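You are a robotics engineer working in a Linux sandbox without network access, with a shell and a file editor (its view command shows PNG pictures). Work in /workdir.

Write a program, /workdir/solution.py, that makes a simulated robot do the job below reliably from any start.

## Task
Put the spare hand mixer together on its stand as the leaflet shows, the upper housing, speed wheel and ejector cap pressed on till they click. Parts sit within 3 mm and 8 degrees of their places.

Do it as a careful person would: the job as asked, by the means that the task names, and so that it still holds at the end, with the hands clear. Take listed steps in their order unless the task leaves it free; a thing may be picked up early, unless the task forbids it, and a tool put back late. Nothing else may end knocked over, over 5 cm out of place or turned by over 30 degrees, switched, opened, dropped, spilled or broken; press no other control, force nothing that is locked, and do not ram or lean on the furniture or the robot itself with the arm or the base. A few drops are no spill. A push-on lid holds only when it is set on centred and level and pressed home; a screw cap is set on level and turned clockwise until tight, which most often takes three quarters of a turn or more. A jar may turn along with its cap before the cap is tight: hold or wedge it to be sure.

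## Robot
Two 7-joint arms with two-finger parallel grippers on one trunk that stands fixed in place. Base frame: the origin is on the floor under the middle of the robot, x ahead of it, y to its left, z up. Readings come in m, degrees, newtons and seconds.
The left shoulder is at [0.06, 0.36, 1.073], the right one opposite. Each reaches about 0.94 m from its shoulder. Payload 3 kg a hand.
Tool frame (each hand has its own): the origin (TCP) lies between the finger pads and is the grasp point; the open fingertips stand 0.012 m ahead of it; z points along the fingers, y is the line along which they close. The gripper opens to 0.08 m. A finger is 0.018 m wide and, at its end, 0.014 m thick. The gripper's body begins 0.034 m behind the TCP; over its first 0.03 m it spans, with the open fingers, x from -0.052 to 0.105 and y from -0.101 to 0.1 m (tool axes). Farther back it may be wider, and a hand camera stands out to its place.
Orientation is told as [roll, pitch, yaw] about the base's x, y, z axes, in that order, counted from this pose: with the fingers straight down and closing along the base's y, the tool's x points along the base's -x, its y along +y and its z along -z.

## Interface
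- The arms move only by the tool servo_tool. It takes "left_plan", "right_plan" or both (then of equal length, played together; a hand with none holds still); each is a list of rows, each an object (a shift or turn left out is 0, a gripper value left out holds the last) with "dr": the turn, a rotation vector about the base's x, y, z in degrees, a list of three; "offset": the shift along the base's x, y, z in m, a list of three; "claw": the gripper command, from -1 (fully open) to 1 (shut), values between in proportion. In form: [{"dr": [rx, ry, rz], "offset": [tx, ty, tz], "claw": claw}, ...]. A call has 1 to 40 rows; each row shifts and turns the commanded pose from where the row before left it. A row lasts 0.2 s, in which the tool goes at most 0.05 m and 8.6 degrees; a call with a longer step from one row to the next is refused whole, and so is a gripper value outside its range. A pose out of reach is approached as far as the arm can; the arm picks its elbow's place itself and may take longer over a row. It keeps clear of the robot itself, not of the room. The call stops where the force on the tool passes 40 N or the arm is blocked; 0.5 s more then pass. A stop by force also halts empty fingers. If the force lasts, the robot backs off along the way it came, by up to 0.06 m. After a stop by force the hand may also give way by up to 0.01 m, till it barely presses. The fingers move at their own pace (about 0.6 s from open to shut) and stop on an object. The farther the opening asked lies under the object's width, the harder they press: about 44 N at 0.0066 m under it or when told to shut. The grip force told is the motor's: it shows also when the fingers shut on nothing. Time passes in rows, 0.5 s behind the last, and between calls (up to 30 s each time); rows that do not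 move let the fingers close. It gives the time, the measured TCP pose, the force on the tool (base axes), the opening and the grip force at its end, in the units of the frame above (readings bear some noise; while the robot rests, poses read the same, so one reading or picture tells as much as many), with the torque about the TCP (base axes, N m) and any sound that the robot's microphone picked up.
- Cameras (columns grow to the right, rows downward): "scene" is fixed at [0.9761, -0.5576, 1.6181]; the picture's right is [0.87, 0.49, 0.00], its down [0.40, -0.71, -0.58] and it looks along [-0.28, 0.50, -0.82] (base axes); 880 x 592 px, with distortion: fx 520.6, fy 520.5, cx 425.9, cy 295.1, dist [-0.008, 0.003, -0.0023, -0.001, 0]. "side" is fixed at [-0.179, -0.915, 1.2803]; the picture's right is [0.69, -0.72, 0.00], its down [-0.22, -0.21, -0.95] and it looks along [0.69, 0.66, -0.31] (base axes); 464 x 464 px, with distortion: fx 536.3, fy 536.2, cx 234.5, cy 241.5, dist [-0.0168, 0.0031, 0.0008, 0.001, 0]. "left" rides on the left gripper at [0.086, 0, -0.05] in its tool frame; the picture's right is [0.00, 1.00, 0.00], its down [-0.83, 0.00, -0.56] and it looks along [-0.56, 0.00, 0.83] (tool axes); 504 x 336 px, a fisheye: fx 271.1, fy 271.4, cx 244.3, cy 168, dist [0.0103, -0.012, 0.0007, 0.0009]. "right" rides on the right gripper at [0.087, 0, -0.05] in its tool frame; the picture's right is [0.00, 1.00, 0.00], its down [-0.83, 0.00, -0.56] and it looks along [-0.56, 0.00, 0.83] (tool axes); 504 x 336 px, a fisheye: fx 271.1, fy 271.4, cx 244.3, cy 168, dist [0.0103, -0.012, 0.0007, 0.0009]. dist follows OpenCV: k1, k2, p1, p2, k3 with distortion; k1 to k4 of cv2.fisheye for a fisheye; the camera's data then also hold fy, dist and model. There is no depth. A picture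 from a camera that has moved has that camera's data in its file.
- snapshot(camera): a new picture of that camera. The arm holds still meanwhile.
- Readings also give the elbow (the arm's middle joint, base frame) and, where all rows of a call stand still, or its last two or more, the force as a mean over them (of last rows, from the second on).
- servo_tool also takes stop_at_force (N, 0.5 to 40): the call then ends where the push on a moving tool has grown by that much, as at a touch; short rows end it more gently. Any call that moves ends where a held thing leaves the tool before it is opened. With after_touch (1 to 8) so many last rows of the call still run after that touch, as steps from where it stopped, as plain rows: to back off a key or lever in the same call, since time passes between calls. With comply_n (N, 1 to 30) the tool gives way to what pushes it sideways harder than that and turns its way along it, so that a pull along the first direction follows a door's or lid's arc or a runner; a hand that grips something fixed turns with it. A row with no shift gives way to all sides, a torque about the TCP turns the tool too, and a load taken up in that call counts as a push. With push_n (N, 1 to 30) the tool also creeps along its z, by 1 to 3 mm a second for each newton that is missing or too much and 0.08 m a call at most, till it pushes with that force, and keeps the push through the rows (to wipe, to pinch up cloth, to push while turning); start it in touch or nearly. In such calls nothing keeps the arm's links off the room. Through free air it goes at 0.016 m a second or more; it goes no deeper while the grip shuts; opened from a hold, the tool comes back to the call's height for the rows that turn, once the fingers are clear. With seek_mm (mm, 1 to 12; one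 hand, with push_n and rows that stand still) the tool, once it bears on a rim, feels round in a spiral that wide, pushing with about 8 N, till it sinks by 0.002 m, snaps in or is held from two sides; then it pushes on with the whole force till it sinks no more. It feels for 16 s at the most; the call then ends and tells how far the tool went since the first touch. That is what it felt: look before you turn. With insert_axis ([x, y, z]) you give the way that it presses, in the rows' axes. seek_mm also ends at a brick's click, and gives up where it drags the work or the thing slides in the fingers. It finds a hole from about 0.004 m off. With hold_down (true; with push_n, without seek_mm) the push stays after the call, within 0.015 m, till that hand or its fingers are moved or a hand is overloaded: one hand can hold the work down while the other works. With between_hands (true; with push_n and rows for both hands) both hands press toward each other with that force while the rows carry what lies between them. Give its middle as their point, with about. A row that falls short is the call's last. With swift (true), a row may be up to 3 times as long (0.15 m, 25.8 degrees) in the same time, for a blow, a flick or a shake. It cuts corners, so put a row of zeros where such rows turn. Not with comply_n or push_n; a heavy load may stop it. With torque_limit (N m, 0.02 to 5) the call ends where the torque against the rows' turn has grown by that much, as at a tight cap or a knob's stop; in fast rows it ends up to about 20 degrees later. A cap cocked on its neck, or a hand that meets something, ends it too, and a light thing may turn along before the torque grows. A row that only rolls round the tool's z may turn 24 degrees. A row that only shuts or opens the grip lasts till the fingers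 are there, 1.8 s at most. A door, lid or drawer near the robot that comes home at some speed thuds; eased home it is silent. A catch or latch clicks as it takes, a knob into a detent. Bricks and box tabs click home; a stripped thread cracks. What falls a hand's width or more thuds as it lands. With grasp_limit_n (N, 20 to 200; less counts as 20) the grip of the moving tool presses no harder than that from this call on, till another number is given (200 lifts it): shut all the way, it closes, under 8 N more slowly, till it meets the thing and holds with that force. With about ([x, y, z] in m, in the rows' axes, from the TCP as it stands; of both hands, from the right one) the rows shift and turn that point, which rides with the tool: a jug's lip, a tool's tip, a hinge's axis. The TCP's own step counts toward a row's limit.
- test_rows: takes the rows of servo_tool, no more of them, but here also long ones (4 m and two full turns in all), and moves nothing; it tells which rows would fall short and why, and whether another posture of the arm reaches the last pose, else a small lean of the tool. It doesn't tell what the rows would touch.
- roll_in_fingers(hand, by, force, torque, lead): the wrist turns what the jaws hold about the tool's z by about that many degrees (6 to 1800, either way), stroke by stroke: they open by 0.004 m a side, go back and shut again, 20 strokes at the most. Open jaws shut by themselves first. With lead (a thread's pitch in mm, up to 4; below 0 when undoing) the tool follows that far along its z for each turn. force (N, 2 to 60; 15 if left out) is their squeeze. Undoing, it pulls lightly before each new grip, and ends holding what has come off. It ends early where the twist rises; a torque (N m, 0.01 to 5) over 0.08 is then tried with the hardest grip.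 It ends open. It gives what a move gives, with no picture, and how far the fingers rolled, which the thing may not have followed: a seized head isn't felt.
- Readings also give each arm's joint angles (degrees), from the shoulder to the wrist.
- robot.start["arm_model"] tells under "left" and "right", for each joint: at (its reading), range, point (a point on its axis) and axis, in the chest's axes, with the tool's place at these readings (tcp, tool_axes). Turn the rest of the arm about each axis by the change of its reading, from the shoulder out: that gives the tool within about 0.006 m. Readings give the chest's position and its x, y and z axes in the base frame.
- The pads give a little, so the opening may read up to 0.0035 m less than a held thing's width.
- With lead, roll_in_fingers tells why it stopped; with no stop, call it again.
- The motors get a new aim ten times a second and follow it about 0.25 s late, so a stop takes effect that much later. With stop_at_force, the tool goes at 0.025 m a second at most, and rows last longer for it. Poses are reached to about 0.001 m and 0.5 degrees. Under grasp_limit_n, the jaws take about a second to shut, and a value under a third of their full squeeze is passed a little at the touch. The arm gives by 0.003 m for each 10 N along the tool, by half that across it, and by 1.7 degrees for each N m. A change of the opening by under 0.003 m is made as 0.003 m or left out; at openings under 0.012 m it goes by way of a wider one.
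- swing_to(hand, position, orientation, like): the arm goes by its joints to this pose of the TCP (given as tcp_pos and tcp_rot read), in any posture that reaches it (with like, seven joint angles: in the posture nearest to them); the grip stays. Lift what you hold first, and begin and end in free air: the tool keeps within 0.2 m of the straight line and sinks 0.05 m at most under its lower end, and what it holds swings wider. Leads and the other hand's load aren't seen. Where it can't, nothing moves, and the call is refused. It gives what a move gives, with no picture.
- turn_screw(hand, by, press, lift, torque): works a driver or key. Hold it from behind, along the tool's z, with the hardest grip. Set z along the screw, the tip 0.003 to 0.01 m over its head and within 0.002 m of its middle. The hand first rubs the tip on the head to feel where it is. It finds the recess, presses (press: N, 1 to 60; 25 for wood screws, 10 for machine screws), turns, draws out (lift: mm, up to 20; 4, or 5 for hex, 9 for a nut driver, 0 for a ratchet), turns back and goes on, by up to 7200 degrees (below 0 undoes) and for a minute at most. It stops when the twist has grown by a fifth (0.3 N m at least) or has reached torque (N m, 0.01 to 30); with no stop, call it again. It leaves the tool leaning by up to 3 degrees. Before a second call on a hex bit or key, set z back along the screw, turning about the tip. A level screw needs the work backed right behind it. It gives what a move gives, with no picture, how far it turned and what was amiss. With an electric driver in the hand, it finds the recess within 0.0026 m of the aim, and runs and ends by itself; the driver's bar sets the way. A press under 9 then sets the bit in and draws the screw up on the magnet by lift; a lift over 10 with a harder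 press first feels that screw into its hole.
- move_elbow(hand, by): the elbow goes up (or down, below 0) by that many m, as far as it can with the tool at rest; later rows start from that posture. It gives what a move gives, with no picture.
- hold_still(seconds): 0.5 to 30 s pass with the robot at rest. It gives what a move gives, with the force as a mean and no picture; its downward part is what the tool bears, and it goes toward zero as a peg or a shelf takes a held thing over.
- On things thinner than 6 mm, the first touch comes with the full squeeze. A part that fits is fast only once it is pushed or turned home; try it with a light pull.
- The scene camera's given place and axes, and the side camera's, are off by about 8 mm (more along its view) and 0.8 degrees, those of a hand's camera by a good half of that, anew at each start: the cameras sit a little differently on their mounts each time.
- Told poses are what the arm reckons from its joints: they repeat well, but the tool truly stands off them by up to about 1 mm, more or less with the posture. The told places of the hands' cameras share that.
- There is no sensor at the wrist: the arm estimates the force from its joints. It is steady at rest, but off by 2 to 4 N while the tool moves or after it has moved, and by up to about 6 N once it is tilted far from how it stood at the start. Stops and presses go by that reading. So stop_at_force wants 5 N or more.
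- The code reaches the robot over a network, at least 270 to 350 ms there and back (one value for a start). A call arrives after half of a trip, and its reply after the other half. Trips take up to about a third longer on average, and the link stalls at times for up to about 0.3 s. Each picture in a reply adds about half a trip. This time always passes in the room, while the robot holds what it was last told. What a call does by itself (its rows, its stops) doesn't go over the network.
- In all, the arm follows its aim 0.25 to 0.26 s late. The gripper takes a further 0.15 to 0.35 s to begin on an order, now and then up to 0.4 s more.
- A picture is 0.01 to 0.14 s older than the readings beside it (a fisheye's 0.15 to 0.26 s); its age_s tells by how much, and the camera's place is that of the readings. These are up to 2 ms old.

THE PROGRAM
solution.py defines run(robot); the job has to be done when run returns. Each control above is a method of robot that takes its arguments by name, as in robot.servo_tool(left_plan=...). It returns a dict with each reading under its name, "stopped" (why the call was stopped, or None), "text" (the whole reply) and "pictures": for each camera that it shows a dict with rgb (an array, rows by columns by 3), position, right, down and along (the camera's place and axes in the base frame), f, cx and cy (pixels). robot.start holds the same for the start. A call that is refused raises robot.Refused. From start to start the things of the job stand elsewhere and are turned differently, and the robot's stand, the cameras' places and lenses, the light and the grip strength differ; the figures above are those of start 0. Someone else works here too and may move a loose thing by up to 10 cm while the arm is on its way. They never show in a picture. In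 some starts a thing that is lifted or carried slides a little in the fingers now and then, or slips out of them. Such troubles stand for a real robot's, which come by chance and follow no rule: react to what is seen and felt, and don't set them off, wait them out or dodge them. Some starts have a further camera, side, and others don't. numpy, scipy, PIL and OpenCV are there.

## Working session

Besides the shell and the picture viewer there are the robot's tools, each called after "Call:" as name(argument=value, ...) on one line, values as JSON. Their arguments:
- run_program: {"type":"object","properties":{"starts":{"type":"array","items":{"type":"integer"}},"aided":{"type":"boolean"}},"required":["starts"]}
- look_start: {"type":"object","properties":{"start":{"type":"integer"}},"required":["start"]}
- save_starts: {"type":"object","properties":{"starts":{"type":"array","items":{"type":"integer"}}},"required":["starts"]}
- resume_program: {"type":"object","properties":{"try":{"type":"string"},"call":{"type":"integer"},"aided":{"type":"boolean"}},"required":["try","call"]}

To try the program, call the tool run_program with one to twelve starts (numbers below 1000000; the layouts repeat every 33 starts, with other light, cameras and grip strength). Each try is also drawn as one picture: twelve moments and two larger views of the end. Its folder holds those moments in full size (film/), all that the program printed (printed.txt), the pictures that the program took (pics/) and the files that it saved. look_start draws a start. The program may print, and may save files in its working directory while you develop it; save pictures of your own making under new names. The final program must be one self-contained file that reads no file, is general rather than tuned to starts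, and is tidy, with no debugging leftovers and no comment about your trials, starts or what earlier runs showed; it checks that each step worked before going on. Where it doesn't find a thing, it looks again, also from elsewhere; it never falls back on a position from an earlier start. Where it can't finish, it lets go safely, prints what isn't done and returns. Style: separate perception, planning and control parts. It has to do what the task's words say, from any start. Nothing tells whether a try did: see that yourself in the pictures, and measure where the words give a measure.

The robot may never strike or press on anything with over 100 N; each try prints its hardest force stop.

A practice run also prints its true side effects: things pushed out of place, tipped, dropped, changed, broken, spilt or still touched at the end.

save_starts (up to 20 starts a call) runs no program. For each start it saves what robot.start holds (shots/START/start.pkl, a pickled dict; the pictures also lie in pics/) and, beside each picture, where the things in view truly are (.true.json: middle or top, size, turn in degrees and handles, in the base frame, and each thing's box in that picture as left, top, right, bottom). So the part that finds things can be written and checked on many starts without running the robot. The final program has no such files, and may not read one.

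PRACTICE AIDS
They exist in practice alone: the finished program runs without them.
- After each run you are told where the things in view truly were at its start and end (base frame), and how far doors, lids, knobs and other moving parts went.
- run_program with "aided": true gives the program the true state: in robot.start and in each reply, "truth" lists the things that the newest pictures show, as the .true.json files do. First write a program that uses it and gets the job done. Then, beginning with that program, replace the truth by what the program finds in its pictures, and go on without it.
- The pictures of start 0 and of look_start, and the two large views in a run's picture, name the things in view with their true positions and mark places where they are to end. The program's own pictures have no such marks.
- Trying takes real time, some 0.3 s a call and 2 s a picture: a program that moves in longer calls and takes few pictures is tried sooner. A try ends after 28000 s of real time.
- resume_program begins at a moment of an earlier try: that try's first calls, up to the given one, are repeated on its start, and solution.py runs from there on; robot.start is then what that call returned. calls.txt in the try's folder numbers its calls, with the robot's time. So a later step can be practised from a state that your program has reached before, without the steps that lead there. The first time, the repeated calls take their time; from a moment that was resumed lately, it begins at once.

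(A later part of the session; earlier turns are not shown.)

```bash
cd /workdir && cat src/j_job.py exp/tail.py
```

```text
class Job:
    """Takes the steps of the leaflet in turn, and checks each."""

    ROUNDS = 9      # how often a part may be taken up for one step
    PROBES = 14

    def __init__(self, robot):
        self.link, self.bench = Link(robot), Bench()
        self.arms = {hand: Arm(self.link, hand, self.bench) for hand in ("left", "right")}
        self.left, self.right = self.arms.values()
        self.seated = {}        # the part of each step that is done

    def other(self, arm):
        return self.right if arm is self.left else self.left

    def steps_left(self):
        return [step for step in STEPS if step not in self.seated]

    def strategy(self, step):
        return Strategy(self.bench, {hand: arm.planner for hand, arm in self.arms.items()}, step)

    # ---- Looking ----

    def survey(self):
        """Finds everything on the table, and the cameras' true places on the hands."""
        bench, start = self.bench, self.link.robot.start
        first = [View(start["pictures"][hand], arm.camera, self.link.tools, arm.opening) for hand, arm in self.arms.items()]
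        for view in first:
            view.learn_table()
            value = find_mount(view)
            trace("mount", value)  # DEV
        views = {}
        for arm, places in ((self.left, [(600, 180, 220, 0, 0), (700, 220, 210, 0, 12)]),
                            (self.right, [(600, -380, 200, 0, 5), (560, -120, 220, 0, 12), (600, -230, 220, 0, 0)])):
            views[arm] = []
            for x, y, height, yaw, tilt in places:
                arm.travel(pointing(x, y, bench.level + height, yaw, tilt), opening=10)
                views[arm].append(arm.look())
            if arm is self.left:
                arm.park()
        anchors = [bench.discover(views[self.right][1:], STAND), bench.discover(views[self.left], BOARD)]
        if None in anchors:
            raise Failure("the stand or the drying board is not to be seen")
        bench.calibrate(first + views[self.left] + views[self.right], anchors)
        trace("level", bench.level, [arm.camera.pose[:3, 3] for arm in self.arms.values()])  # DEV
        bench.discover(views[self.right], LEAFLET)
        trace("leaflet", bench.dbg)  # DEV
        for kind in sorted((step.kind for step in STEPS), key=lambda kind: -kind.shape.radius):
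            near = anchors[1].centre() if kind in BOARD_WARE else anchors[0].centre() - [100, 100, 0]
            if not bench.discover(views[self.left if kind in (LOWER, *BOARD_WARE) else self.right], kind):
                trace("NOT FOUND", kind.name, bench.dbg)  # DEV
                if not bench.discover(self.look_round(near, 220, 2), kind):
                    bench.missing.append(Body(kind, shift(*near)))

    def look_round(self, target, far, count=3):
        """Pictures of a place from several sides, with the hand that is nearer to it."""
        arm, views = self.left if target[1] > 40 else self.right, []
        self.other(arm).park()
        for _ in range(count):
            tool = arm.planner.viewpoint(target, far, [view.tools[arm.hand] for view in views])
            if tool is not None:
                arm.travel(tool, 10)
                views.append(arm.look())
        return views

    def suspects(self, part, seats):
        """The spots at which a missing part may be: its seat if it was there, then what shows farther and farther off."""
        last = part.centre()
        for seat in seats:
            if np.linalg.norm((seat - part.pose)[:2, 3]) < 30:
                yield apply(seat, part.kind.shape.middle)
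        places = product(np.linspace(*WORK_AREA[:, 0], 5)[1::2], np.linspace(*WORK_AREA[:, 1], 9)[1::2])
        for place in [last[:2], *sorted(map(np.array, places), key=lambda place: np.linalg.norm(place - last[:2]))]:
            views = self.look_round(np.r_[place, self.bench.level], 280)
            if len(views) > 1:
                spots = self.bench.traces(views, part.kind, place, 200)
                trace("traces", place, np.array(spots[:4]))  # DEV
                yield from spots[:3]

    def search(self, part):
        """Finds a missing part, however it lies; if it sits in its place, its step is done."""
        kind, bench, tried = part.kind, self.bench, []
        steps = [step for step in self.steps_left() if step.kind is kind and bench.all(step.parent)]
        seats = [bench.goal(step) for step in steps]
        for spot in self.suspects(part, seats):
            if any(np.linalg.norm(spot - other) < 0.4 * kind.shape.radius for other in tried):
                continue
            tried.append(spot)
            views = self.look_round(spot, 150 + min(1.2 * kind.shape.radius, 120))
            near = [pose for pose in (part.pose, *seats)
                    if np.linalg.norm(apply(pose, kind.shape.middle) - spot) < kind.shape.radius]
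            body = views and bench.retrieve(views, kind, spot, near)
            trace("retrieve", spot, bench.dbg, body)  # DEV
            if body:
                bench.missing.remove(part)
                for step in steps:
                    parent = bench.all(step.parent)[0]
                    if distance(body.pose, bench.goal(step)) < 10 and (self.link.clicked or not step.clicks):
                        fit([(view, parent) for view in views], [parent.believe(SETTLED)], bench.bodies, (3, 2))
                        if step.holds(inverse(parent.placed()) @ body.pose):
                            self.note_seated(step, body)
                return
        raise Failure(f"the {kind.name} is not to be found")

    def inspect(self, step):
        """Looks at the mixer, corrects the pose of the step's parent, and tells whether all is still in place."""
        parent, target = self.bench.all(step.parent)[0], self.bench.goal(step)[:3, 3]
        for view in self.look_round(target, 170, 1):
            self.bench.refit(view, parent, SETTLED)
            trace("parent", self.bench.dbg, parent)  # DEV
            for done, part in list(self.seated.items()):
                if done.kind is not LOWER and not done.clicks and Edges(view, part, self.bench.bodies).in_sight > 0.3:
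                    self.confirm(view, done, 0.22)
        return not self.bench.missing

    def confirm(self, view, step, sure):
        """Checks a seated part in a picture; if it does not show in its place, it counts as missing."""
        part = self.seated[step]
        value = self.bench.refit(view, part, SEATED)
        trace("  confirm", step.kind.name, value, difference(part.pose, step.seat), part)  # DEV
        if value > sure and step.holds(part.pose):
            part.pose = part.resting_pose()
        else:
            del self.seated[step]
            self.bench.lose(part)

    def note_seated(self, step, part):
        parent = self.bench.all(step.parent)[0]
        part.pose, part.carrier = inverse(parent.placed()) @ part.placed(), parent
        self.seated[step] = part.stand_at(step.seat[2, 3])
        self.link.clicked = False

    # ---- Handling ----

    def fetch(self, step):
        """Goes to a loose part, looks at it closely, and takes it."""
        strategy = self.strategy(step)
        parts = self.bench.loose(step.kind)
        in_the_way = [part for part in parts if np.linalg.norm((part.placed() - self.bench.goal(step))[:2, 3]) < 60]
        options = [(part, *strategy.taking(part)) for part in in_the_way or parts]
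        part, hand, choice = min(options, key=lambda option: option[2].cost - 50 * option[0].strayed)
        arm = self.arms[hand]
        try:
            for _ in range(3):
                if choice.cost == np.inf:
                    raise Setback(f"no hand can take the {step.kind.name} where it is")
                trace("plan", hand, choice.cost, choice.grasp[1:], choice.tool[:3, 2], choice.grasp.pose[:3, 2:].T)  # DEV
                self.other(arm).park()
                arm.travel(choice.tool @ shift(z=-Planner.HOVER), choice.grasp.approach_opening)
                believed = part.pose
                if not self.bench.refind(arm.look(), part):
                    trace("not there", self.bench.dbg, part)  # DEV
                    raise Setback(f"the {step.kind.name} is not where it was")
                trace("pre", self.bench.dbg, part, difference(part.pose, believed))  # DEV
                far, angle = step.kind.offset(part.pose, believed)
                if far < 7 and angle < 14:
                    break
                hand, choice = strategy.taking(part)
                arm = self.arms[hand]
            else:
                raise Setback(f"the {step.kind.name} does not show clearly")
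            arm.take(part, choice.grasp, part.pose @ inverse(believed) @ choice.tool)
        except Setback:
            self.bench.lose(part)
            raise
        if step.kind is not BEATER or part.strayed:
            spread = TUMBLED if arm.grasp.use == TO_FREE else SNATCHED if lean(believed) > 3 else GRIPPED
            self.bench.refit_held(arm.look(), part, spread)
            trace("  taken", *self.bench.dbg, part)  # DEV
        arm.lift(45 if step.kind is BEATER else 25)
        return arm

    def put_down(self, arm, outlook=lambda ghost: 0.0):
        """Sets the held part down on a free spot of the table."""
        part, bench = arm.load, self.bench
        near = arm.pose[:3, 3] if part.kind is not BEATER else bench.all(STAND)[0].centre()
        choice = arm.planner.put_down(part, arm.grasp, near, outlook)
        if choice.cost == np.inf:
            raise Failure(f"there is no room to put the {part.kind.name} down")
        goal = choice.tool @ part.pose
        trace("put down", choice.cost, choice.fall, goal[:3, 3], lean(goal), choice.tool[:3, 2])  # DEV
        self.other(arm).park()
        arm.travel(shift(z=30) @ choice.tool)
        bench.refit_held(arm.look(), part, SAGGED)
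        trace("  in hand", *bench.dbg, part)  # DEV
        short = arm.feel(shift(z=-choice.fall - 6) @ choice.tool)
        trace("  touched", short - choice.fall - 6)  # DEV
        arm.follow([shift(z=0.5) @ arm.pose])
        arm.release()
        bench.lose(part)

    def hand_over(self, giver, step):
        """Holds the beater out for the other hand, which takes it by its stem."""
        taker, part, bench = self.other(giver), giver.load, self.bench
        giver.travel(shift(690, 40, bench.level + 170) @ turn(z=-86) @ inverse(part.pose))
        bench.refit_held(giver.look(), part, (1, 0.5, 3, 2, 2, 2))
        trace("  in hand", *bench.dbg, part)  # DEV
        seen = Body(part.kind, part.placed(self.link.tools))
        hand = hand_body(giver.pose, giver.grasp.release_opening)
        bench.bodies.append(hand)
        try:
            choice = taker.planner.take(seen, GRASPS[part.kind], taker.planner.sequel(step))
            if choice.cost == np.inf:
                raise Setback("the other hand cannot take the beater")
            taker.travel(choice.tool @ shift(z=-110), 30)
        finally:
            bench.bodies.remove(hand)
        taker.settle(choice.tool @ shift(z=-Planner.HOVER), 15)
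        believed = seen.pose
        bench.refit(taker.look(), seen, (2, 2, 2, 1, 1, 2))
        trace("  taker sees", bench.dbg, difference(seen.pose, believed), seen)  # DEV
        part.pose = inverse(giver.pose) @ seen.pose
        try:
            giver.check_load()
            taker.take(part, choice.grasp, seen.pose @ inverse(believed) @ choice.tool)
        except Setback:
            taker.back_away(70)
            raise
        giver.load = None
        giver.set_opening(giver.grasp.approach_opening)
        giver.back_away(70)
        giver.park()
        taker.check_load()
        return taker

    def seat(self, arm, step):
        """Brings the held part over its place, looks, and sets it in."""
        part, bench, parent = arm.load, self.bench, self.bench.all(step.parent)[0]
        choice = arm.planner.leave(step, arm.planner.leavings(step, [arm.grasp]))
        if choice.cost == np.inf:
            raise Setback(f"the {part.kind.name} cannot be set in as it is held")
        spin = inverse(bench.goal(step)) @ choice.tool @ inverse(arm.grasp.pose)
        over = shift(z=step.entry + (40 if step.kind is UPPER else 15)) @ bench.goal(step) @ spin @ inverse(part.pose)
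        if step.kind is BEATER:
            arm.travel(shift(z=15) @ over @ shift(z=-70))
            arm.settle(over, 20)
        else:
            arm.travel(over)
        view = arm.look()
        bench.refit_held(view, part, SWUNG if step.kind in (UPPER, BEATER) else SAGGED)
        trace("  in hand", *bench.dbg, part)  # DEV
        if step.kind not in (UPPER, BEATER):
            bench.refit(view, parent, SETTLED)
            trace("parent", bench.dbg, parent)  # DEV
        self.insert(arm, step, bench.goal(step) @ spin @ inverse(part.pose))
        arm.release()
        part.pose = bench.goal(step) @ spin
        self.note_seated(step, part)
        view = arm.look()
        if step.kind not in (UPPER, BEATER):
            bench.refit(view, parent, SETTLED)
        if step.clicks:
            bench.refit(view, part, SETTLED)
            trace("  clicked", bench.dbg, part)  # DEV
        else:
            self.confirm(view, step, 0.3)

    def insert(self, arm, step, target):
        """Lowers the part by feel; where it stays high, it tries the likeliest spot beside. Catches are pressed home."""
        clear, deep = step.entry + 3, min(step.fall + 2, step.entry - 1.5) if step.fall else 3.5
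        arm.settle(shift(z=arm.pose[2, 3] - target[2, 3]) @ target)
        if arm.feel(shift(z=clear) @ target, 3) > 2:
            arm.lift(20)
            raise Setback(f"the {step.kind.name} meets something over its place")
        aside, probes, presses = np.zeros(2), [], 0
        while len(probes) < self.PROBES and presses < 3:
            arm.settle(shift(*aside, clear) @ target)
            height = arm.feel(shift(*aside, -2.5) @ target) - 2.5
            trace("down", aside, height, difference(arm.pose, target), arm.link.reading[arm.hand + "_contact_force"])  # DEV
            if height < deep and not step.clicks:
                arm.follow([shift(z=0.7) @ arm.pose])
                return
            if height < deep and not self.link.clicked:
                arm.press(28)
                presses += 1
                trace("pressed", self.link.clicked, difference(arm.pose, target))  # DEV
            if step.clicks and self.link.clicked:
                return
            probes.append([*(arm.pose - target)[:2, 3] / 2 + aside / 2, height])
            arm.follow([shift(z=clear - height) @ arm.pose])
            aside = next_probe(probes)
        arm.lift(30)
        raise Setback(f"the {step.kind.name} does not go home")

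    # ---- The whole job ----

    def advance(self, step):
        """One round for a step: from empty hands and known places, it takes the part and does with it what it can."""
        for arm in self.arms.values():
            arm.check_load()
            if arm.load:
                self.put_down(arm, self.strategy(step).outlook)
        while self.bench.missing:
            self.search(self.bench.missing[0])
        if step in self.seated or (step.kind is UPPER or step is STEPS[-2]) and not self.inspect(step):
            return
        arm = self.fetch(step)
        if arm.grasp.use == TO_PASS:
            arm = self.hand_over(arm, step)
        if arm.grasp.use == TO_SEAT:
            self.seat(arm, step)

    def assemble(self):
        self.survey()
        rounds = dict.fromkeys(STEPS, 0)
        while self.steps_left() or not self.inspect(STEPS[-1]):
            step = self.steps_left()[0]
            trace("==", step.kind.name, self.link.reading["clock"])  # DEV
            rounds[step] += 1
            if rounds[step] > self.ROUNDS:
                raise Failure(f"the {step.kind.name} could not be put in place")
            try:
                self.advance(step)
            except Setback as setback:
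                print(f"Setback: {setback}.")

    def clear_away(self):
        """Puts down what is still held, and takes both hands away."""
        for arm in sorted(self.arms.values(), key=lambda arm: arm.load is None):
            try:
                if arm.load:
                    self.put_down(arm)
                arm.park()
            except (Setback, Failure) as trouble:
                print(f"While clearing away: {trouble}.")


def run(robot):
    job = Job(robot)
    try:
        job.assemble()
    except (Setback, Failure) as trouble:
        print(f"Stopped: {trouble}.")
    finally:
        job.clear_away()
    left = [step.kind.name for step in job.steps_left()]
    print(f"Not done: {', '.join(left)}." if left else "Done: the mixer is assembled.")


# ---- development only ----
import pickle,builtins
TRACE=open('trace.txt','w')
def print(*a,flush=True):
    builtins.print(*a,file=TRACE,flush=True)
    if str(a[0]).startswith(('Not ','Done','Stopped','While','Traceback')): builtins.print(*a)
np.set_printoptions(suppress=True,precision=1,linewidth=220)
KIND={'mixer stand':STAND,'drying board':BOARD,'lower mixer housing':LOWER,'upper mixer housing':UPPER,'mixer motor':MOTOR,'worm wheel':WHEEL,'brush holder':BRUSH,'speed switch':SWITCH,'ejector yoke':YOKE,'ejector spring':SPRING,'ejector cap':CAP,'speed wheel':DIAL,'spare beater':BEATER}
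class Spy:
    now=None
    def __init__(s,robot):
        s.robot=robot;s.start=robot.start;s.Refused=robot.Refused;s.n=0;s.truth={};s.last=robot.start;s.f=open('log.pkl','wb');s.note('start',{},robot.start);Spy.now=s
    def note(s,name,k,r):
        pickle.dump((name,k,dict(r)),s.f);s.f.flush()
        new={}
        for t in r.get('truth') or []: new.setdefault(t['name'],[]).append(t)
        s.truth.update(new)
        if 'left_tcp_pos' in r: s.last=r
        if name!='start':
            t=r['text']
            if r.get('stopped') and 'as was asked' not in r['stopped']: print(f'    [{s.n}] STOP',r['stopped'][:160])
            for l in t.split('\n'):
                if l.startswith('heard') or 'out of reach' in l or 'short' in l: print(f'    [{s.n}]',l[:160])
    job=None;plan=None
    def drop(s,k):
        if not OPT.get('drop') or not s.job: return
        if s.plan is None:
            s.rng=np.random.default_rng(int(abs(s.start['left_tcp_pos'][0])*1e5)+OPT.get('seed',0));s.calls={}
            s.plan={i:(0 if s.rng.random()<.2 else 1+(i>11)*int(s.rng.random()<.4)*4,s.rng.random()) for i in range(14) if (i in OPT['drop'] if isinstance(OPT['drop'],list) else s.rng.random()<OPT['drop'])}
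        left=s.job.steps_left()
        for h,a in s.job.arms.items():
            rows=k.get(h+'_plan')
            if rows and a.load and left and len(k)==1 and any(any(r.get('offset',[0])) for r in rows):
                i=STEPS.index(left[0]);c=s.calls[i]=s.calls.get(i,-1)+1
                if i in s.plan and c>=s.plan[i][0]:
                    moving=[j for j,r in enumerate(rows) if any(r.get('offset',[0]))];j=moving[int(s.plan.pop(i)[1]*len(moving))]
                    rows=[dict(r) for r in rows[:min(j+3,40)]];rows[j]['claw']=1-min(80,a.opening+7)/40;k[h+'_plan']=rows
                    print('    TEST DROP',a.load.kind.name,'call',c,'row',j,'of',len(moving));return True
    def __getattr__(s,name):
        def call(**k):
            fake=s.drop(k) if name=='servo_tool' else None
            r=getattr(s.robot,name)(**k);s.n+=1
            if fake: r=dict(r);r['stopped']='(test) the held thing left the tool'
            s.note(name,k,r);return r
        return call
def trace(*a):
    out=[];spy=Spy.now
    for x in a:
        if isinstance(x,Body):
            L=Link.__new__(Link);L.reading=spy.last;T=L.tools;c=x.centre(T);P=x.placed(T)
            ts=[t for n,l in spy.truth.items() if KIND.get(n) is x.kind for t in l]
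            if ts:
                t=min(ts,key=lambda t:np.linalg.norm(1000*np.array(t['centre'])-c))
                out.append(f"err{(c-1000*np.array(t['centre']))} yaw{wrap(heading(P)-t['yaw'],x.kind.period) if x.kind.period else 0:.0f} lean{lean(P):.0f}/{t.get('tilt')}")
            else: out.append(f'at{c} yaw{heading(P):.0f} lean{lean(P):.0f}')
        elif isinstance(x,(float,np.floating)): out.append(f'{x:.2f}')
        elif isinstance(x,list) and x and isinstance(x[0],(float,np.floating)): out.append(str([round(float(v),2) for v in x]))
        else: out.append(str(x))
    print(f'[{spy.n}]',*out,flush=True)
_run=run
def restore(job,st):
    K={k.name:k for k in globals().values() if isinstance(k,Kind)}
    B=[Body(K[n],p) for n,p,*_ in st['bodies']]
    for b,(n,p,c,h,*x) in zip(B,st['bodies']): b.carrier=B[c] if isinstance(c,int) else c;b.height=h;b.strayed=bool(x and x[0])
    job.bench.bodies[:]=B;job.bench.level=st['level'];job.seated={STEPS[j]:B[i] for j,i in (st['seated'].items() if 'seated' in st else enumerate(st['done']))}
    job.bench.missing=[Body(K[n],p) for n,p in st.get('missing',[])]
    for a,d in zip(job.arms.values(),st['arms']):
        a.camera.told,a.camera.pose,a.camera.table_tint=d['told'],d['pose'],d['tint'];a.load=None if d['load'] is None else B[d['load']];a.grasp=d['grasp'] and Grasp(*d['grasp'])
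def run(robot):
    spy=Spy(robot);init=Job.__init__
    def hook(job,*a): init(job,*a);spy.job=job
    Job.__init__=hook
    if OPT.get('resume'):
        st=pickle.load(open(f'/workdir/states/{OPT["resume"]}.pkl','rb'));spy.start=st['start'];spy.last=st['reading']
        def survey(job): restore(job,st);job.link.reading=st['reading']
        Job.survey=survey
    if OPT.get('until'):
        adv=Job.advance
        def advance(job,step):
            if STEPS.index(step)>=OPT['until']: raise Failure('test ends')
            adv(job,step)
        Job.advance=advance
    try: _run(spy)
    except Exception:
        import traceback;print(traceback.format_exc())
```

```bash
cd /workdir && cat src/d_view.py src/e_fit.py src/f_find.py
```

```text
class Body:
    """A thing with a pose and a belief about it, in the base frame or on a carrier: a hand or another body."""

    def __init__(self, kind, pose, carrier=None, spread=RESTING):
        self.kind, self.pose, self.carrier = kind, pose, carrier
        self.height = None      # of its origin in its frame, if it is known to stand upright there
        self.strayed = False    # whether it had to be searched for
        self.believe(spread)

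    def stand_at(self, height):
        self.height = height
        self.pose = self.resting_pose()
        return self

    def resting_pose(self):
        return self.pose if self.height is None else upright(self.pose, self.height)

    def believe(self, spread):
        self.prior, self.spread = self.pose, np.array(spread, float)
        return self

    @property
    def held(self):
        return isinstance(self.carrier, str)

    def frame(self, tools=None):
        if isinstance(self.carrier, Body):
            return self.carrier.placed(tools)
        return np.eye(4) if self.carrier is None else tools[self.carrier]

    def placed(self, tools=None):
        return self.frame(tools) @ self.pose

    def centre(self, tools=None):
        return apply(self.placed(tools), self.kind.shape.middle)


# ======================================================================================
# Perception
# ======================================================================================

GAMMA = 1.6
MARGIN = 64     # the widest search in a picture, in pixels


def camera_pose(picture):
    pose = shift(*1000 * np.array(picture["position"]))
    pose[:3, :3] = Rotation.from_matrix(np.array([picture[k] for k in ("right", "down", "along")]).T).as_matrix()
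    return pose


def sample(image, pixels):
    """The image's values at a two-dimensional array of pixels."""
    pixels = pixels.astype(np.float32)
    return cv2.remap(image, pixels[..., 0], pixels[..., 1], cv2.INTER_LINEAR, borderMode=cv2.BORDER_REPLICATE)


class Camera(Body):
    """A camera's place on its hand or in the room, and the tint that the table top has in its pictures."""

    def __init__(self, picture, hand=None, tool=np.eye(4)):
        self.told = inverse(tool) @ camera_pose(picture)
        self.table_tint = None
        super().__init__(None, self.told, hand, (5, 5, 5, 0.5, 0.5, 0.5))


class View:
    """One picture, with its camera and the poses of both tools at the time."""

    def __init__(self, picture, camera, tools, opening=None):
        self.camera, self.tools = camera, dict(tools)
        self.size = np.array(picture["rgb"].shape[1::-1])
        self.focal = np.array([picture["f"], picture.get("fy", picture["f"])])
        self.centre = np.array([picture["cx"], picture["cy"]])
        self.fisheye = picture.get("model") == "fisheye"
        self.dist = np.array(picture.get("dist", [0.0] * 5), float)
        rgb = picture["rgb"].astype(np.float32)
        self.smooth = cv2.GaussianBlur(rgb, (0, 0), 0.7)
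        self.light = cv2.GaussianBlur((rgb / 255) ** GAMMA, (0, 0), 0.7)
        self.grain = max(0.8, float(np.percentile(np.linalg.norm(np.diff(self.smooth, axis=1), axis=2), 35)))
        self.fingers, self.masks = [], {}
        if camera.carrier:
            self.tools[camera.carrier] = camera_pose(picture) @ inverse(camera.told)
            self.fingers = [Body(FINGER, turn(z=a) @ shift(y=opening / 2), camera.carrier) for a in (0, 180)]

    @property
    def pose(self):
        return self.camera.placed(self.tools)

    @property
    def eye(self):
        return self.pose[:3, 3]

    def project(self, points):
        local = apply(inverse(self.pose), points)
        flat, depth, k = local[..., :2], local[..., 2:], self.dist
        if self.fisheye:
            radius = np.maximum(np.linalg.norm(flat, axis=-1, keepdims=True), 1e-9)
            angle = np.minimum(np.arctan2(radius, depth), 1.5)
            flat = flat / radius * angle * np.polyval([k[3], k[2], k[1], k[0], 1], angle ** 2)
        else:
            flat = np.clip(flat / np.maximum(depth, 1.0), -2, 2)
            square = np.sum(flat ** 2, axis=-1, keepdims=True)
            cross = 2 * flat[..., :1] * flat[..., 1:]
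            flat = (flat * np.polyval([k[4], k[1], k[0], 1], square)
                    + cross * k[[2, 3]] + (square + 2 * flat ** 2) * k[[3, 2]])
        return flat * self.focal + self.centre

    def rays(self, pixels):
        flat, k = (np.asarray(pixels, float) - self.centre) / self.focal, self.dist
        if self.fisheye:
            bent = np.maximum(np.linalg.norm(flat, axis=-1, keepdims=True), 1e-9)
            angle = bent
            for _ in range(3):
                angle = bent / np.polyval([k[3], k[2], k[1], k[0], 1], angle ** 2)
            local = np.concatenate([flat / bent * np.sin(angle), np.cos(angle)], axis=-1)
        else:
            flat = flat / np.polyval([k[4], k[1], k[0], 1], np.sum(flat ** 2, axis=-1, keepdims=True))
            local = unit(np.concatenate([flat, np.ones_like(flat[..., :1])], axis=-1))
        return local @ self.pose[:3, :3].T

    def on_level(self, pixels, z):
        """Where the rays through these pixels meet the height z."""
        rays = self.rays(pixels)
        return self.eye + rays * (z - self.eye[2]) / np.minimum(rays[..., 2:], -1e-3)

    def shows(self, pixels, border=3):
        inside = np.all((pixels >= border) & (pixels <= self.size - 1 - border), axis=-1)
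        return inside & (np.linalg.norm((pixels - self.centre) / self.focal, axis=-1) < 1.0)

    def scale(self, point):
        """Pixels for each mm at this point."""
        return self.focal[0] / np.linalg.norm(point - self.eye)

    def over_table(self, z):
        """The pixels whose rays meet the height z over the work area."""
        pixels = np.dstack(np.meshgrid(*map(np.arange, self.size)))
        points = self.on_level(pixels, z)[..., :2]
        return np.all((points > WORK_AREA[0]) & (points < WORK_AREA[1]), axis=2) & self.shows(pixels)

    def covered(self, bodies):
        """The pixels that these bodies take up."""
        mask = np.zeros(self.size[::-1], np.uint8)
        for body in bodies:
            pose = body.placed(self.tools)
            for solid in body.kind.shape.solids:
                cv2.fillConvexPoly(mask, cv2.convexHull(self.project(apply(pose, solid)).round().astype(np.int32)), 1)
        return mask

    @cached_property
    def ridges(self):
        """For each of eight directions, how surely each pixel lies on an edge across that direction."""
        dx, dy = (cv2.Sobel(self.smooth, cv2.CV_32F, *order) / (8 * self.grain) for order in ((1, 0), (0, 1)))
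        xx, xy, yy = (np.sum(a * b, axis=2) for a, b in ((dx, dx), (dx, dy), (dy, dy)))
        maps = []
        for angle in np.arange(8) * np.pi / 8:
            c, s = float(np.cos(angle)), float(np.sin(angle))
            square = np.maximum(c * c * xx + 2 * c * s * xy + s * s * yy, 0)
            crest = np.maximum(np.sqrt(square) - cv2.GaussianBlur(np.sqrt(square), (0, 0), 2.5), 0)
            value = crest ** 2 / (crest ** 2 + 2) * (square / (xx + yy + 1e-6)) ** 3
            maps.append(np.pad(cv2.GaussianBlur(value, (0, 0), 0.8), MARGIN))
        return np.array(maps)

    def plain_tints(self):
        red, green, blue = np.moveaxis(np.log(self.smooth + 4), 2, 0)
        return np.dstack([red - green, blue - green, np.log(self.smooth.mean(axis=2) + 4)])

    def learn_table(self):
        """Takes the table top's tint for this camera from this picture, which has to show much of it."""
        self.camera.table_tint = np.median(self.plain_tints()[self.over_table(TABLE_HEIGHT)], axis=0)

    @cached_property
    def tints(self):
        """Each pixel's colour against that of the table top, which cancels the light and the camera's cast."""
        tints, table = self.plain_tints(), self.camera.table_tint.copy()
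        bare = np.all(np.abs(tints[..., :2] - table[:2]) < 0.03, axis=2)
        if bare.mean() > 0.03:
            table[2] = np.median(tints[bare, 2])
        return tints - table

    def coloured(self, colours):
        """The pixels that have one of these colours."""
        key = tuple(colours)
        if key not in self.masks:
            ranges = [cv2.inRange(self.tints, *np.array(colour).T) for colour in colours]
            self.masks[key] = (np.max(ranges, axis=0) > 0).astype(np.float32)
        return self.masks[key]


class Edges:
    """The edges of a body that a view shows, and where the picture has them."""

    def __init__(self, view, body, others=(), most=3000):
        self.view, self.body = view, body
        pose, shape = body.placed(view.tools), body.kind.shape
        facing = shape.edges_seen_from(apply(inverse(pose), view.eye))
        points, tangents, weights, outward = (values[::len(values) // most + 1] for values in facing)
        keep = ~shape.hides(apply(inverse(pose), view.eye), points)
        whole = weights[keep].sum()
        keep &= view.shows(view.project(apply(pose, points)))
        for blocker in (*others, *view.fingers):
            if blocker is not body:
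                back = inverse(blocker.placed(view.tools))
                keep[keep] = ~blocker.kind.shape.hides(apply(back, view.eye), apply(back @ pose, points[keep]))
        self.points, self.in_sight = points[keep], weights[keep].sum() / (whole + 1e-9)
        world = apply(pose, self.points)
        self.pixels = view.project(world)
        run = view.project(world + 0.5 * tangents[keep] @ pose[:3, :3].T) - self.pixels
        self.weights = weights[keep] * np.minimum(1, np.linalg.norm(run, axis=1) * shape.spacing / 1.5)
        self.along = unit(run)
        self.across = self.along[:, ::-1] * [1, -1]
        out = view.project(world + 0.5 * outward[keep] @ pose[:3, :3].T) - self.pixels
        self.inward = -self.across * np.sign(np.sum(out * self.across, axis=1, keepdims=True))
        self.found, self.trust = np.zeros(len(world)), np.zeros(len(world))

    def mean(self, values):
        return np.tensordot(self.weights.astype(np.float32), values, 1) / (self.weights.sum() + 1e-3)

    def strengths(self, offsets):
        """How sharply the colour changes across each edge point, at these offsets in pixels."""
        ends = np.r_[offsets - 0.25, offsets[-1] + 0.25]
        line = self.pixels[:, None] + ends[None, :, None] * self.across[:, None]
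        profile = sum(sample(self.view.light, line + k * self.along[:, None]) for k in (-1.2, 0, 1.2)) / 3
        gain = 255 / GAMMA * (profile.mean(axis=1, keepdims=True) + 0.005) ** (1 / GAMMA - 1)
        return np.linalg.norm(np.diff(profile, axis=1) * gain, axis=2) * 2 / self.view.grain

    def match(self, reach):
        """Picks the likeliest picture edge within reach pixels of each point."""
        if len(self.points):
            offsets = np.arange(-np.ceil(reach) - 0.5, np.ceil(reach) + 0.75, 0.5)
            strength = self.strengths(offsets)
            before, middle, after = strength[:, :-2], strength[:, 1:-1], strength[:, 2:]
            crest = (middle >= before) & (middle > after)
            value = crest * middle ** 2 / (middle ** 2 + 25) * middle ** 0.25
            best = np.argmax(value * np.exp(-(offsets[1:-1] / reach) ** 2), axis=1)
            a, b, c, crest = (v[np.arange(len(best)), best] for v in (before, middle, after, crest))
            self.found = offsets[1:-1][best] + 0.25 * crest * (a - c) / np.minimum(a - 2 * b + c, -1e-6)
            self.trust = crest * b ** 2 / (b ** 2 + 25)
        return self

    def assume(self, pixel_shift):
        self.found, self.trust = self.across @ pixel_shift, np.ones(len(self.points))
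        return self

    def scores(self, reach, by_colour=True):
        """The evidence for the edges, and for the body's colour inside them, under each shift of the picture."""
        def windows(image, pixels, *layer):
            column, row = (np.round(pixels).astype(int) + MARGIN - reach).T
            return sliding_window_view(image, (2 * reach + 1,) * 2, axis=(-2, -1))[(*layer, row, column)]

        direction = np.round(np.arctan2(self.across[:, 1], self.across[:, 0]) / np.pi * 8).astype(int) % 8
        scores = self.mean(windows(self.view.ridges, self.pixels, direction))
        if by_colour:
            mask = np.pad(self.view.coloured(self.body.kind.colours), MARGIN)
            inside, outside = (self.mean(windows(mask, self.pixels + k * self.inward)) for k in (2, -2))
            scores = scores + 0.4 * inside - 0.2 * outside
        return scores

    def misses(self):
        """The distances in pixels to the matched edges, the points, and the distances' slopes by them."""
        world = apply(self.body.placed(self.view.tools), self.points)
        moved = self.view.project(world + np.r_[np.zeros((1, 3)), 0.1 * np.eye(3)][:, None])
        offset = np.sum((moved - self.pixels) * self.across, axis=2)
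        return offset[0] - self.found, world, (offset[1:] - offset[0]).T / 0.1

    def support(self):
        """The share of the edges that the picture confirms."""
        self.match(2)
        return float(self.mean(self.trust * np.exp(-(self.found / 1.2) ** 2)))

    def likeness(self):
        """From 0 to 1: how well the picture shows this body here, by its edges and its colours."""
        colours, rim = self.body.kind.colours, self.inward.any(axis=1)
        if self.weights.sum() < 5 or not rim.any():
            return 0.0
        if STEEL in colours:
            return self.support()
        inside, outside = (sample(self.view.coloured(colours), (self.pixels + k * self.inward)[None])[0]
                           for k in (2, -4))
        within = self.view.covered([self.body])
        beyond = rim & (sample(within, (self.pixels - 4 * self.inward)[None])[0] == 0)
        spill = outside[beyond].mean() if beyond.any() else 0.0
        return float(self.support() * min(1.0, self.mean(inside) / 0.6) * min(1.0, 1.3 - spill))


def pose_slopes(slopes, points, body, tools):
    """The slopes of picture distances by a shift and a turn of the body in its frame."""
    origin, axes = body.placed(tools)[:3, 3], body.frame(tools)[:3, :3]
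    return np.c_[slopes @ axes, np.radians(np.cross(points - origin, slopes)) @ axes]


def solve(matched, unknowns, tolerance=100.0):
    """Moves the unknown bodies and cameras so that the edges come to lie where they were found."""
    slot = {unknown: slice(6 * i, 6 * i + 6) for i, unknown in enumerate(unknowns)}
    firmness = np.concatenate([unknown.spread ** -2 for unknown in unknowns])
    for _ in range(3):
        normal = np.diag(firmness)
        pull = firmness * np.concatenate([difference(u.prior, u.pose) for u in unknowns])
        for edges in matched:
            miss, world, slopes = edges.misses()
            jacobian = np.zeros((len(miss), len(pull)))
            for unknown, sign in ((edges.body, 1), (edges.body.carrier, 1), (edges.view.camera, -1)):
                if unknown in slot:
                    jacobian[:, slot[unknown]] = sign * pose_slopes(slopes, world, unknown, edges.view.tools)
            weight = edges.weights * edges.trust / (1 + (miss / tolerance) ** 2) ** 2
            normal += jacobian.T @ (jacobian * weight[:, None])
            pull -= jacobian.T @ (weight * miss)
        step = np.linalg.solve(normal, pull)
        for unknown in unknowns:
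            unknown.pose = nudged(unknown.pose, step[slot[unknown]])


def fit(sightings, unknowns, others=(), reaches=(4, 3, 2, 2)):
    """Matches and solves the (view, body) sightings in turn, each time within fewer pixels."""
    for reach in reaches:
        solve([Edges(view, body, others).match(reach) for view, body in sightings], unknowns, 0.35 * reach)


def peak(scores):
    """The shift at which a square of scores is highest, and that score."""
    row, column = np.unravel_index(np.argmax(scores), scores.shape)
    return np.array([column, row]) - len(scores) // 2, scores[row, column]


def find_mount(view):
    """Finds how a hand's camera sits on its mount, from the two finger pads in its picture."""
    camera, reach, guesses = view.camera, 45, []
    for along in range(-15, 16, 3):
        camera.pose = camera.told @ shift(z=along)
        pads = [Edges(view, finger) for finger in view.fingers]
        scores = [pad.scores(reach, by_colour=False) for pad in pads]
        guesses.append((*peak(sum(ndimage.maximum_filter(s, 5) for s in scores)), camera.pose, pads, scores))
    common, _, camera.pose, pads, scores = max(guesses, key=lambda guess: guess[1])
    column, row = common + reach
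    for pad, score in zip(pads, scores):
        pad.assume(common + peak(np.pad(score, 3)[row:row + 7, column:column + 7])[0])
    solve(pads, [camera])
    fit([(view, finger) for finger in view.fingers], [camera])
    return min(Edges(view, finger).support() for finger in view.fingers)


def aligned(view, body, others, reach):
    """The score and the edges of the body under the best shift of the picture by up to reach mm."""
    edges = Edges(view, body, others, most=400)
    pixels = int(np.clip(reach * view.scale(body.centre(view.tools)), 2, MARGIN - 4))
    offset, score = peak(edges.scores(pixels, by_colour=STEEL not in body.kind.colours))
    return score * min(1, 2 * edges.in_sight), edges.assume(offset)


def likeness(views, body, others):
    """How well the views show the body where it is believed to be; nearer and freer views count more."""
    seen = [Edges(view, body, others) for view in views]
    weights = np.array([edges.weights.sum() * edges.in_sight + 1e-6 for edges in seen])
    sight = min(1, 3 * max(edges.in_sight for edges in seen))
    return sight * float(weights @ [edges.likeness() for edges in seen] / weights.sum())


def best_match(view, body, poses, others, reach, keep=3):
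    """Tries the body at these poses, each within reach mm, refines the best and tells how like it is."""
    tried = []
    for body.pose in poses:
        tried.append((*aligned(view, body, others, reach), body.pose))
    results = []
    for _, edges, pose in sorted(tried, key=lambda t: -t[0])[:keep]:
        body.pose = body.prior = pose
        solve([edges], [body])
        fit([(view, body)], [body], others)
        results.append((likeness([view], body, others), body.pose, pose))
    value, body.pose, body.prior = max(results, key=lambda result: result[0])
    return value


def colour_spots(view, kind, level, others):
    """Where patches of the kind's colour and size lie over the table, the clearest first."""
    shape, cell = kind.shape, 2.0
    ground = np.meshgrid(*(np.arange(low, high, cell) for low, high in WORK_AREA.T))
    points = np.dstack([*ground, np.full_like(ground[0], level + min(0.6 * shape.bounds[1, 2], 40))])
    pixels = view.project(points)
    free = 1 - cv2.dilate(view.covered([*others, *view.fingers]), np.ones((5, 5), np.uint8))
    mask = sample(view.coloured(kind.colours[:1]) * free, pixels) * view.shows(pixels)
    width = (12 if kind is MOTOR else min(0.4 * shape.radius, 60)) / cell
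    narrow, wide = (cv2.GaussianBlur(mask, (0, 0), k * width, borderType=cv2.BORDER_CONSTANT) for k in (1, 2))
    response = narrow - 0.8 * wide
    peaks = (response == ndimage.maximum_filter(response, int(3 * width) + 1)) & (response > 0.02)
    return list(points[peaks][np.argsort(-response[peaks])])


def recognise(view, kind, spots, level, others, rests=(np.eye(4),)):
    """The thing of this kind that best fits one of the spots, resting on the level in one of these ways."""
    shape, poses = kind.shape, []
    for rest in rests:
        for yaw in np.arange(0, max(kind.period, 1) if lean(rest) < 1 else 360, np.clip(600 / shape.radius, 6, 20)):
            pose = shift(z=level) @ turn(z=yaw) @ rest
            middle = apply(pose, shape.middle)
            poses += [shift(*spot[:2] - middle[:2]) @ pose for spot in spots]
    if kind is LEAFLET:
        poses = [pose for pose in poses if pose[0, 1] > 0.7]    # its page faces the robot
    body = Body(kind, np.eye(4), spread=LEANING if kind is BEATER else RESTING)
    return body if poses and best_match(view, body, poses, others, 6 + 0.3 * shape.radius, 5) > 0.2 else None


class ColourVolume:
    """A grid in a box of space that tells where all the views show one of some colours."""

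    def __init__(self, views, colours, others, level, low, high, cell):
        self.low, self.cell = np.maximum(low, [*WORK_AREA[0], level - 2 * cell]), cell
        grid = np.stack(np.meshgrid(*map(np.arange, self.low, high, [cell] * 3), indexing="ij"), axis=-1)
        votes = voters = 0
        for view in views:
            mask = view.coloured(colours)
            rivals = [body for body in others if np.sum(view.covered([body]) * (mask - 0.25)) > 0]
            free = 1 - cv2.dilate(view.covered(rivals + view.fingers), np.ones((5, 5), np.uint8))
            free = (free * view.over_table(level)).astype(np.float32)
            pixels = view.project(grid.reshape(-1, grid.shape[2], 3))
            seen = sample(free, pixels) * view.shows(pixels)
            votes, voters = votes + seen * sample(mask, pixels), voters + seen
        self.values = (votes / np.maximum(voters, 1.7)).reshape(grid.shape[:3]) ** 2
        self.values[grid[..., 2] < level - cell] = 0

    def blurred(self, width):
        return ndimage.gaussian_filter(self.values, width / self.cell, mode="constant")

    def spots(self, width):
        """The middles of the patches of about this width, the clearest first."""
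        response = self.blurred(width) - self.blurred(2.5 * width)
        peaks = response == ndimage.maximum_filter(response, int(5 * width / self.cell) | 1)
        peaks &= response > max(0.004, 0.15 * response.max())
        return list(self.low + self.cell * np.argwhere(peaks)[np.argsort(-response[peaks])])

    def poses(self, shape, spot, chains=64):
        """Poses near the spot in which the shape lies best within the colour, the best first."""
        random, middle = np.random.default_rng(0), shape.cloud.mean(axis=0)
        points = random.permutation(shape.cloud)[:200] - middle
        turns, places = np.tile(np.eye(3), (chains, 1, 1)), np.tile(spot, (chains, 1))
        for width in np.geomspace(3, 0.03, 20):
            values = self.blurred(max(0.6 * self.cell, 0.15 * shape.radius * min(width, 0.6)))
            steps = random.normal(size=(chains, 80, 6)) * width * (np.arange(80) > 0)[:, None]
            twists = Rotation.from_rotvec(steps[..., 3:].reshape(-1, 3)).as_matrix().reshape(chains, 80, 3, 3)
            turns, places = twists @ turns[:, None], places[:, None] + steps[..., :3] * shape.radius * 0.4 / (1 + width)
            cells = (points @ turns.transpose(0, 1, 3, 2) + places[:, :, None] - self.low) / self.cell
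            scores = ndimage.map_coordinates(values, cells.reshape(-1, 3).T, order=1).reshape(chains, 80, -1).mean(axis=2)
            turns, places, scores = (v[np.arange(chains), scores.argmax(axis=1)] for v in (turns, places, scores))
        poses = np.tile(np.eye(4), (chains, 1, 1))
        poses[:, :3, :3], poses[:, :3, 3] = turns, places - turns @ middle
        return [poses[i] for i in np.argsort(-scores) if scores[i] > 0.75 * scores.max()]
```

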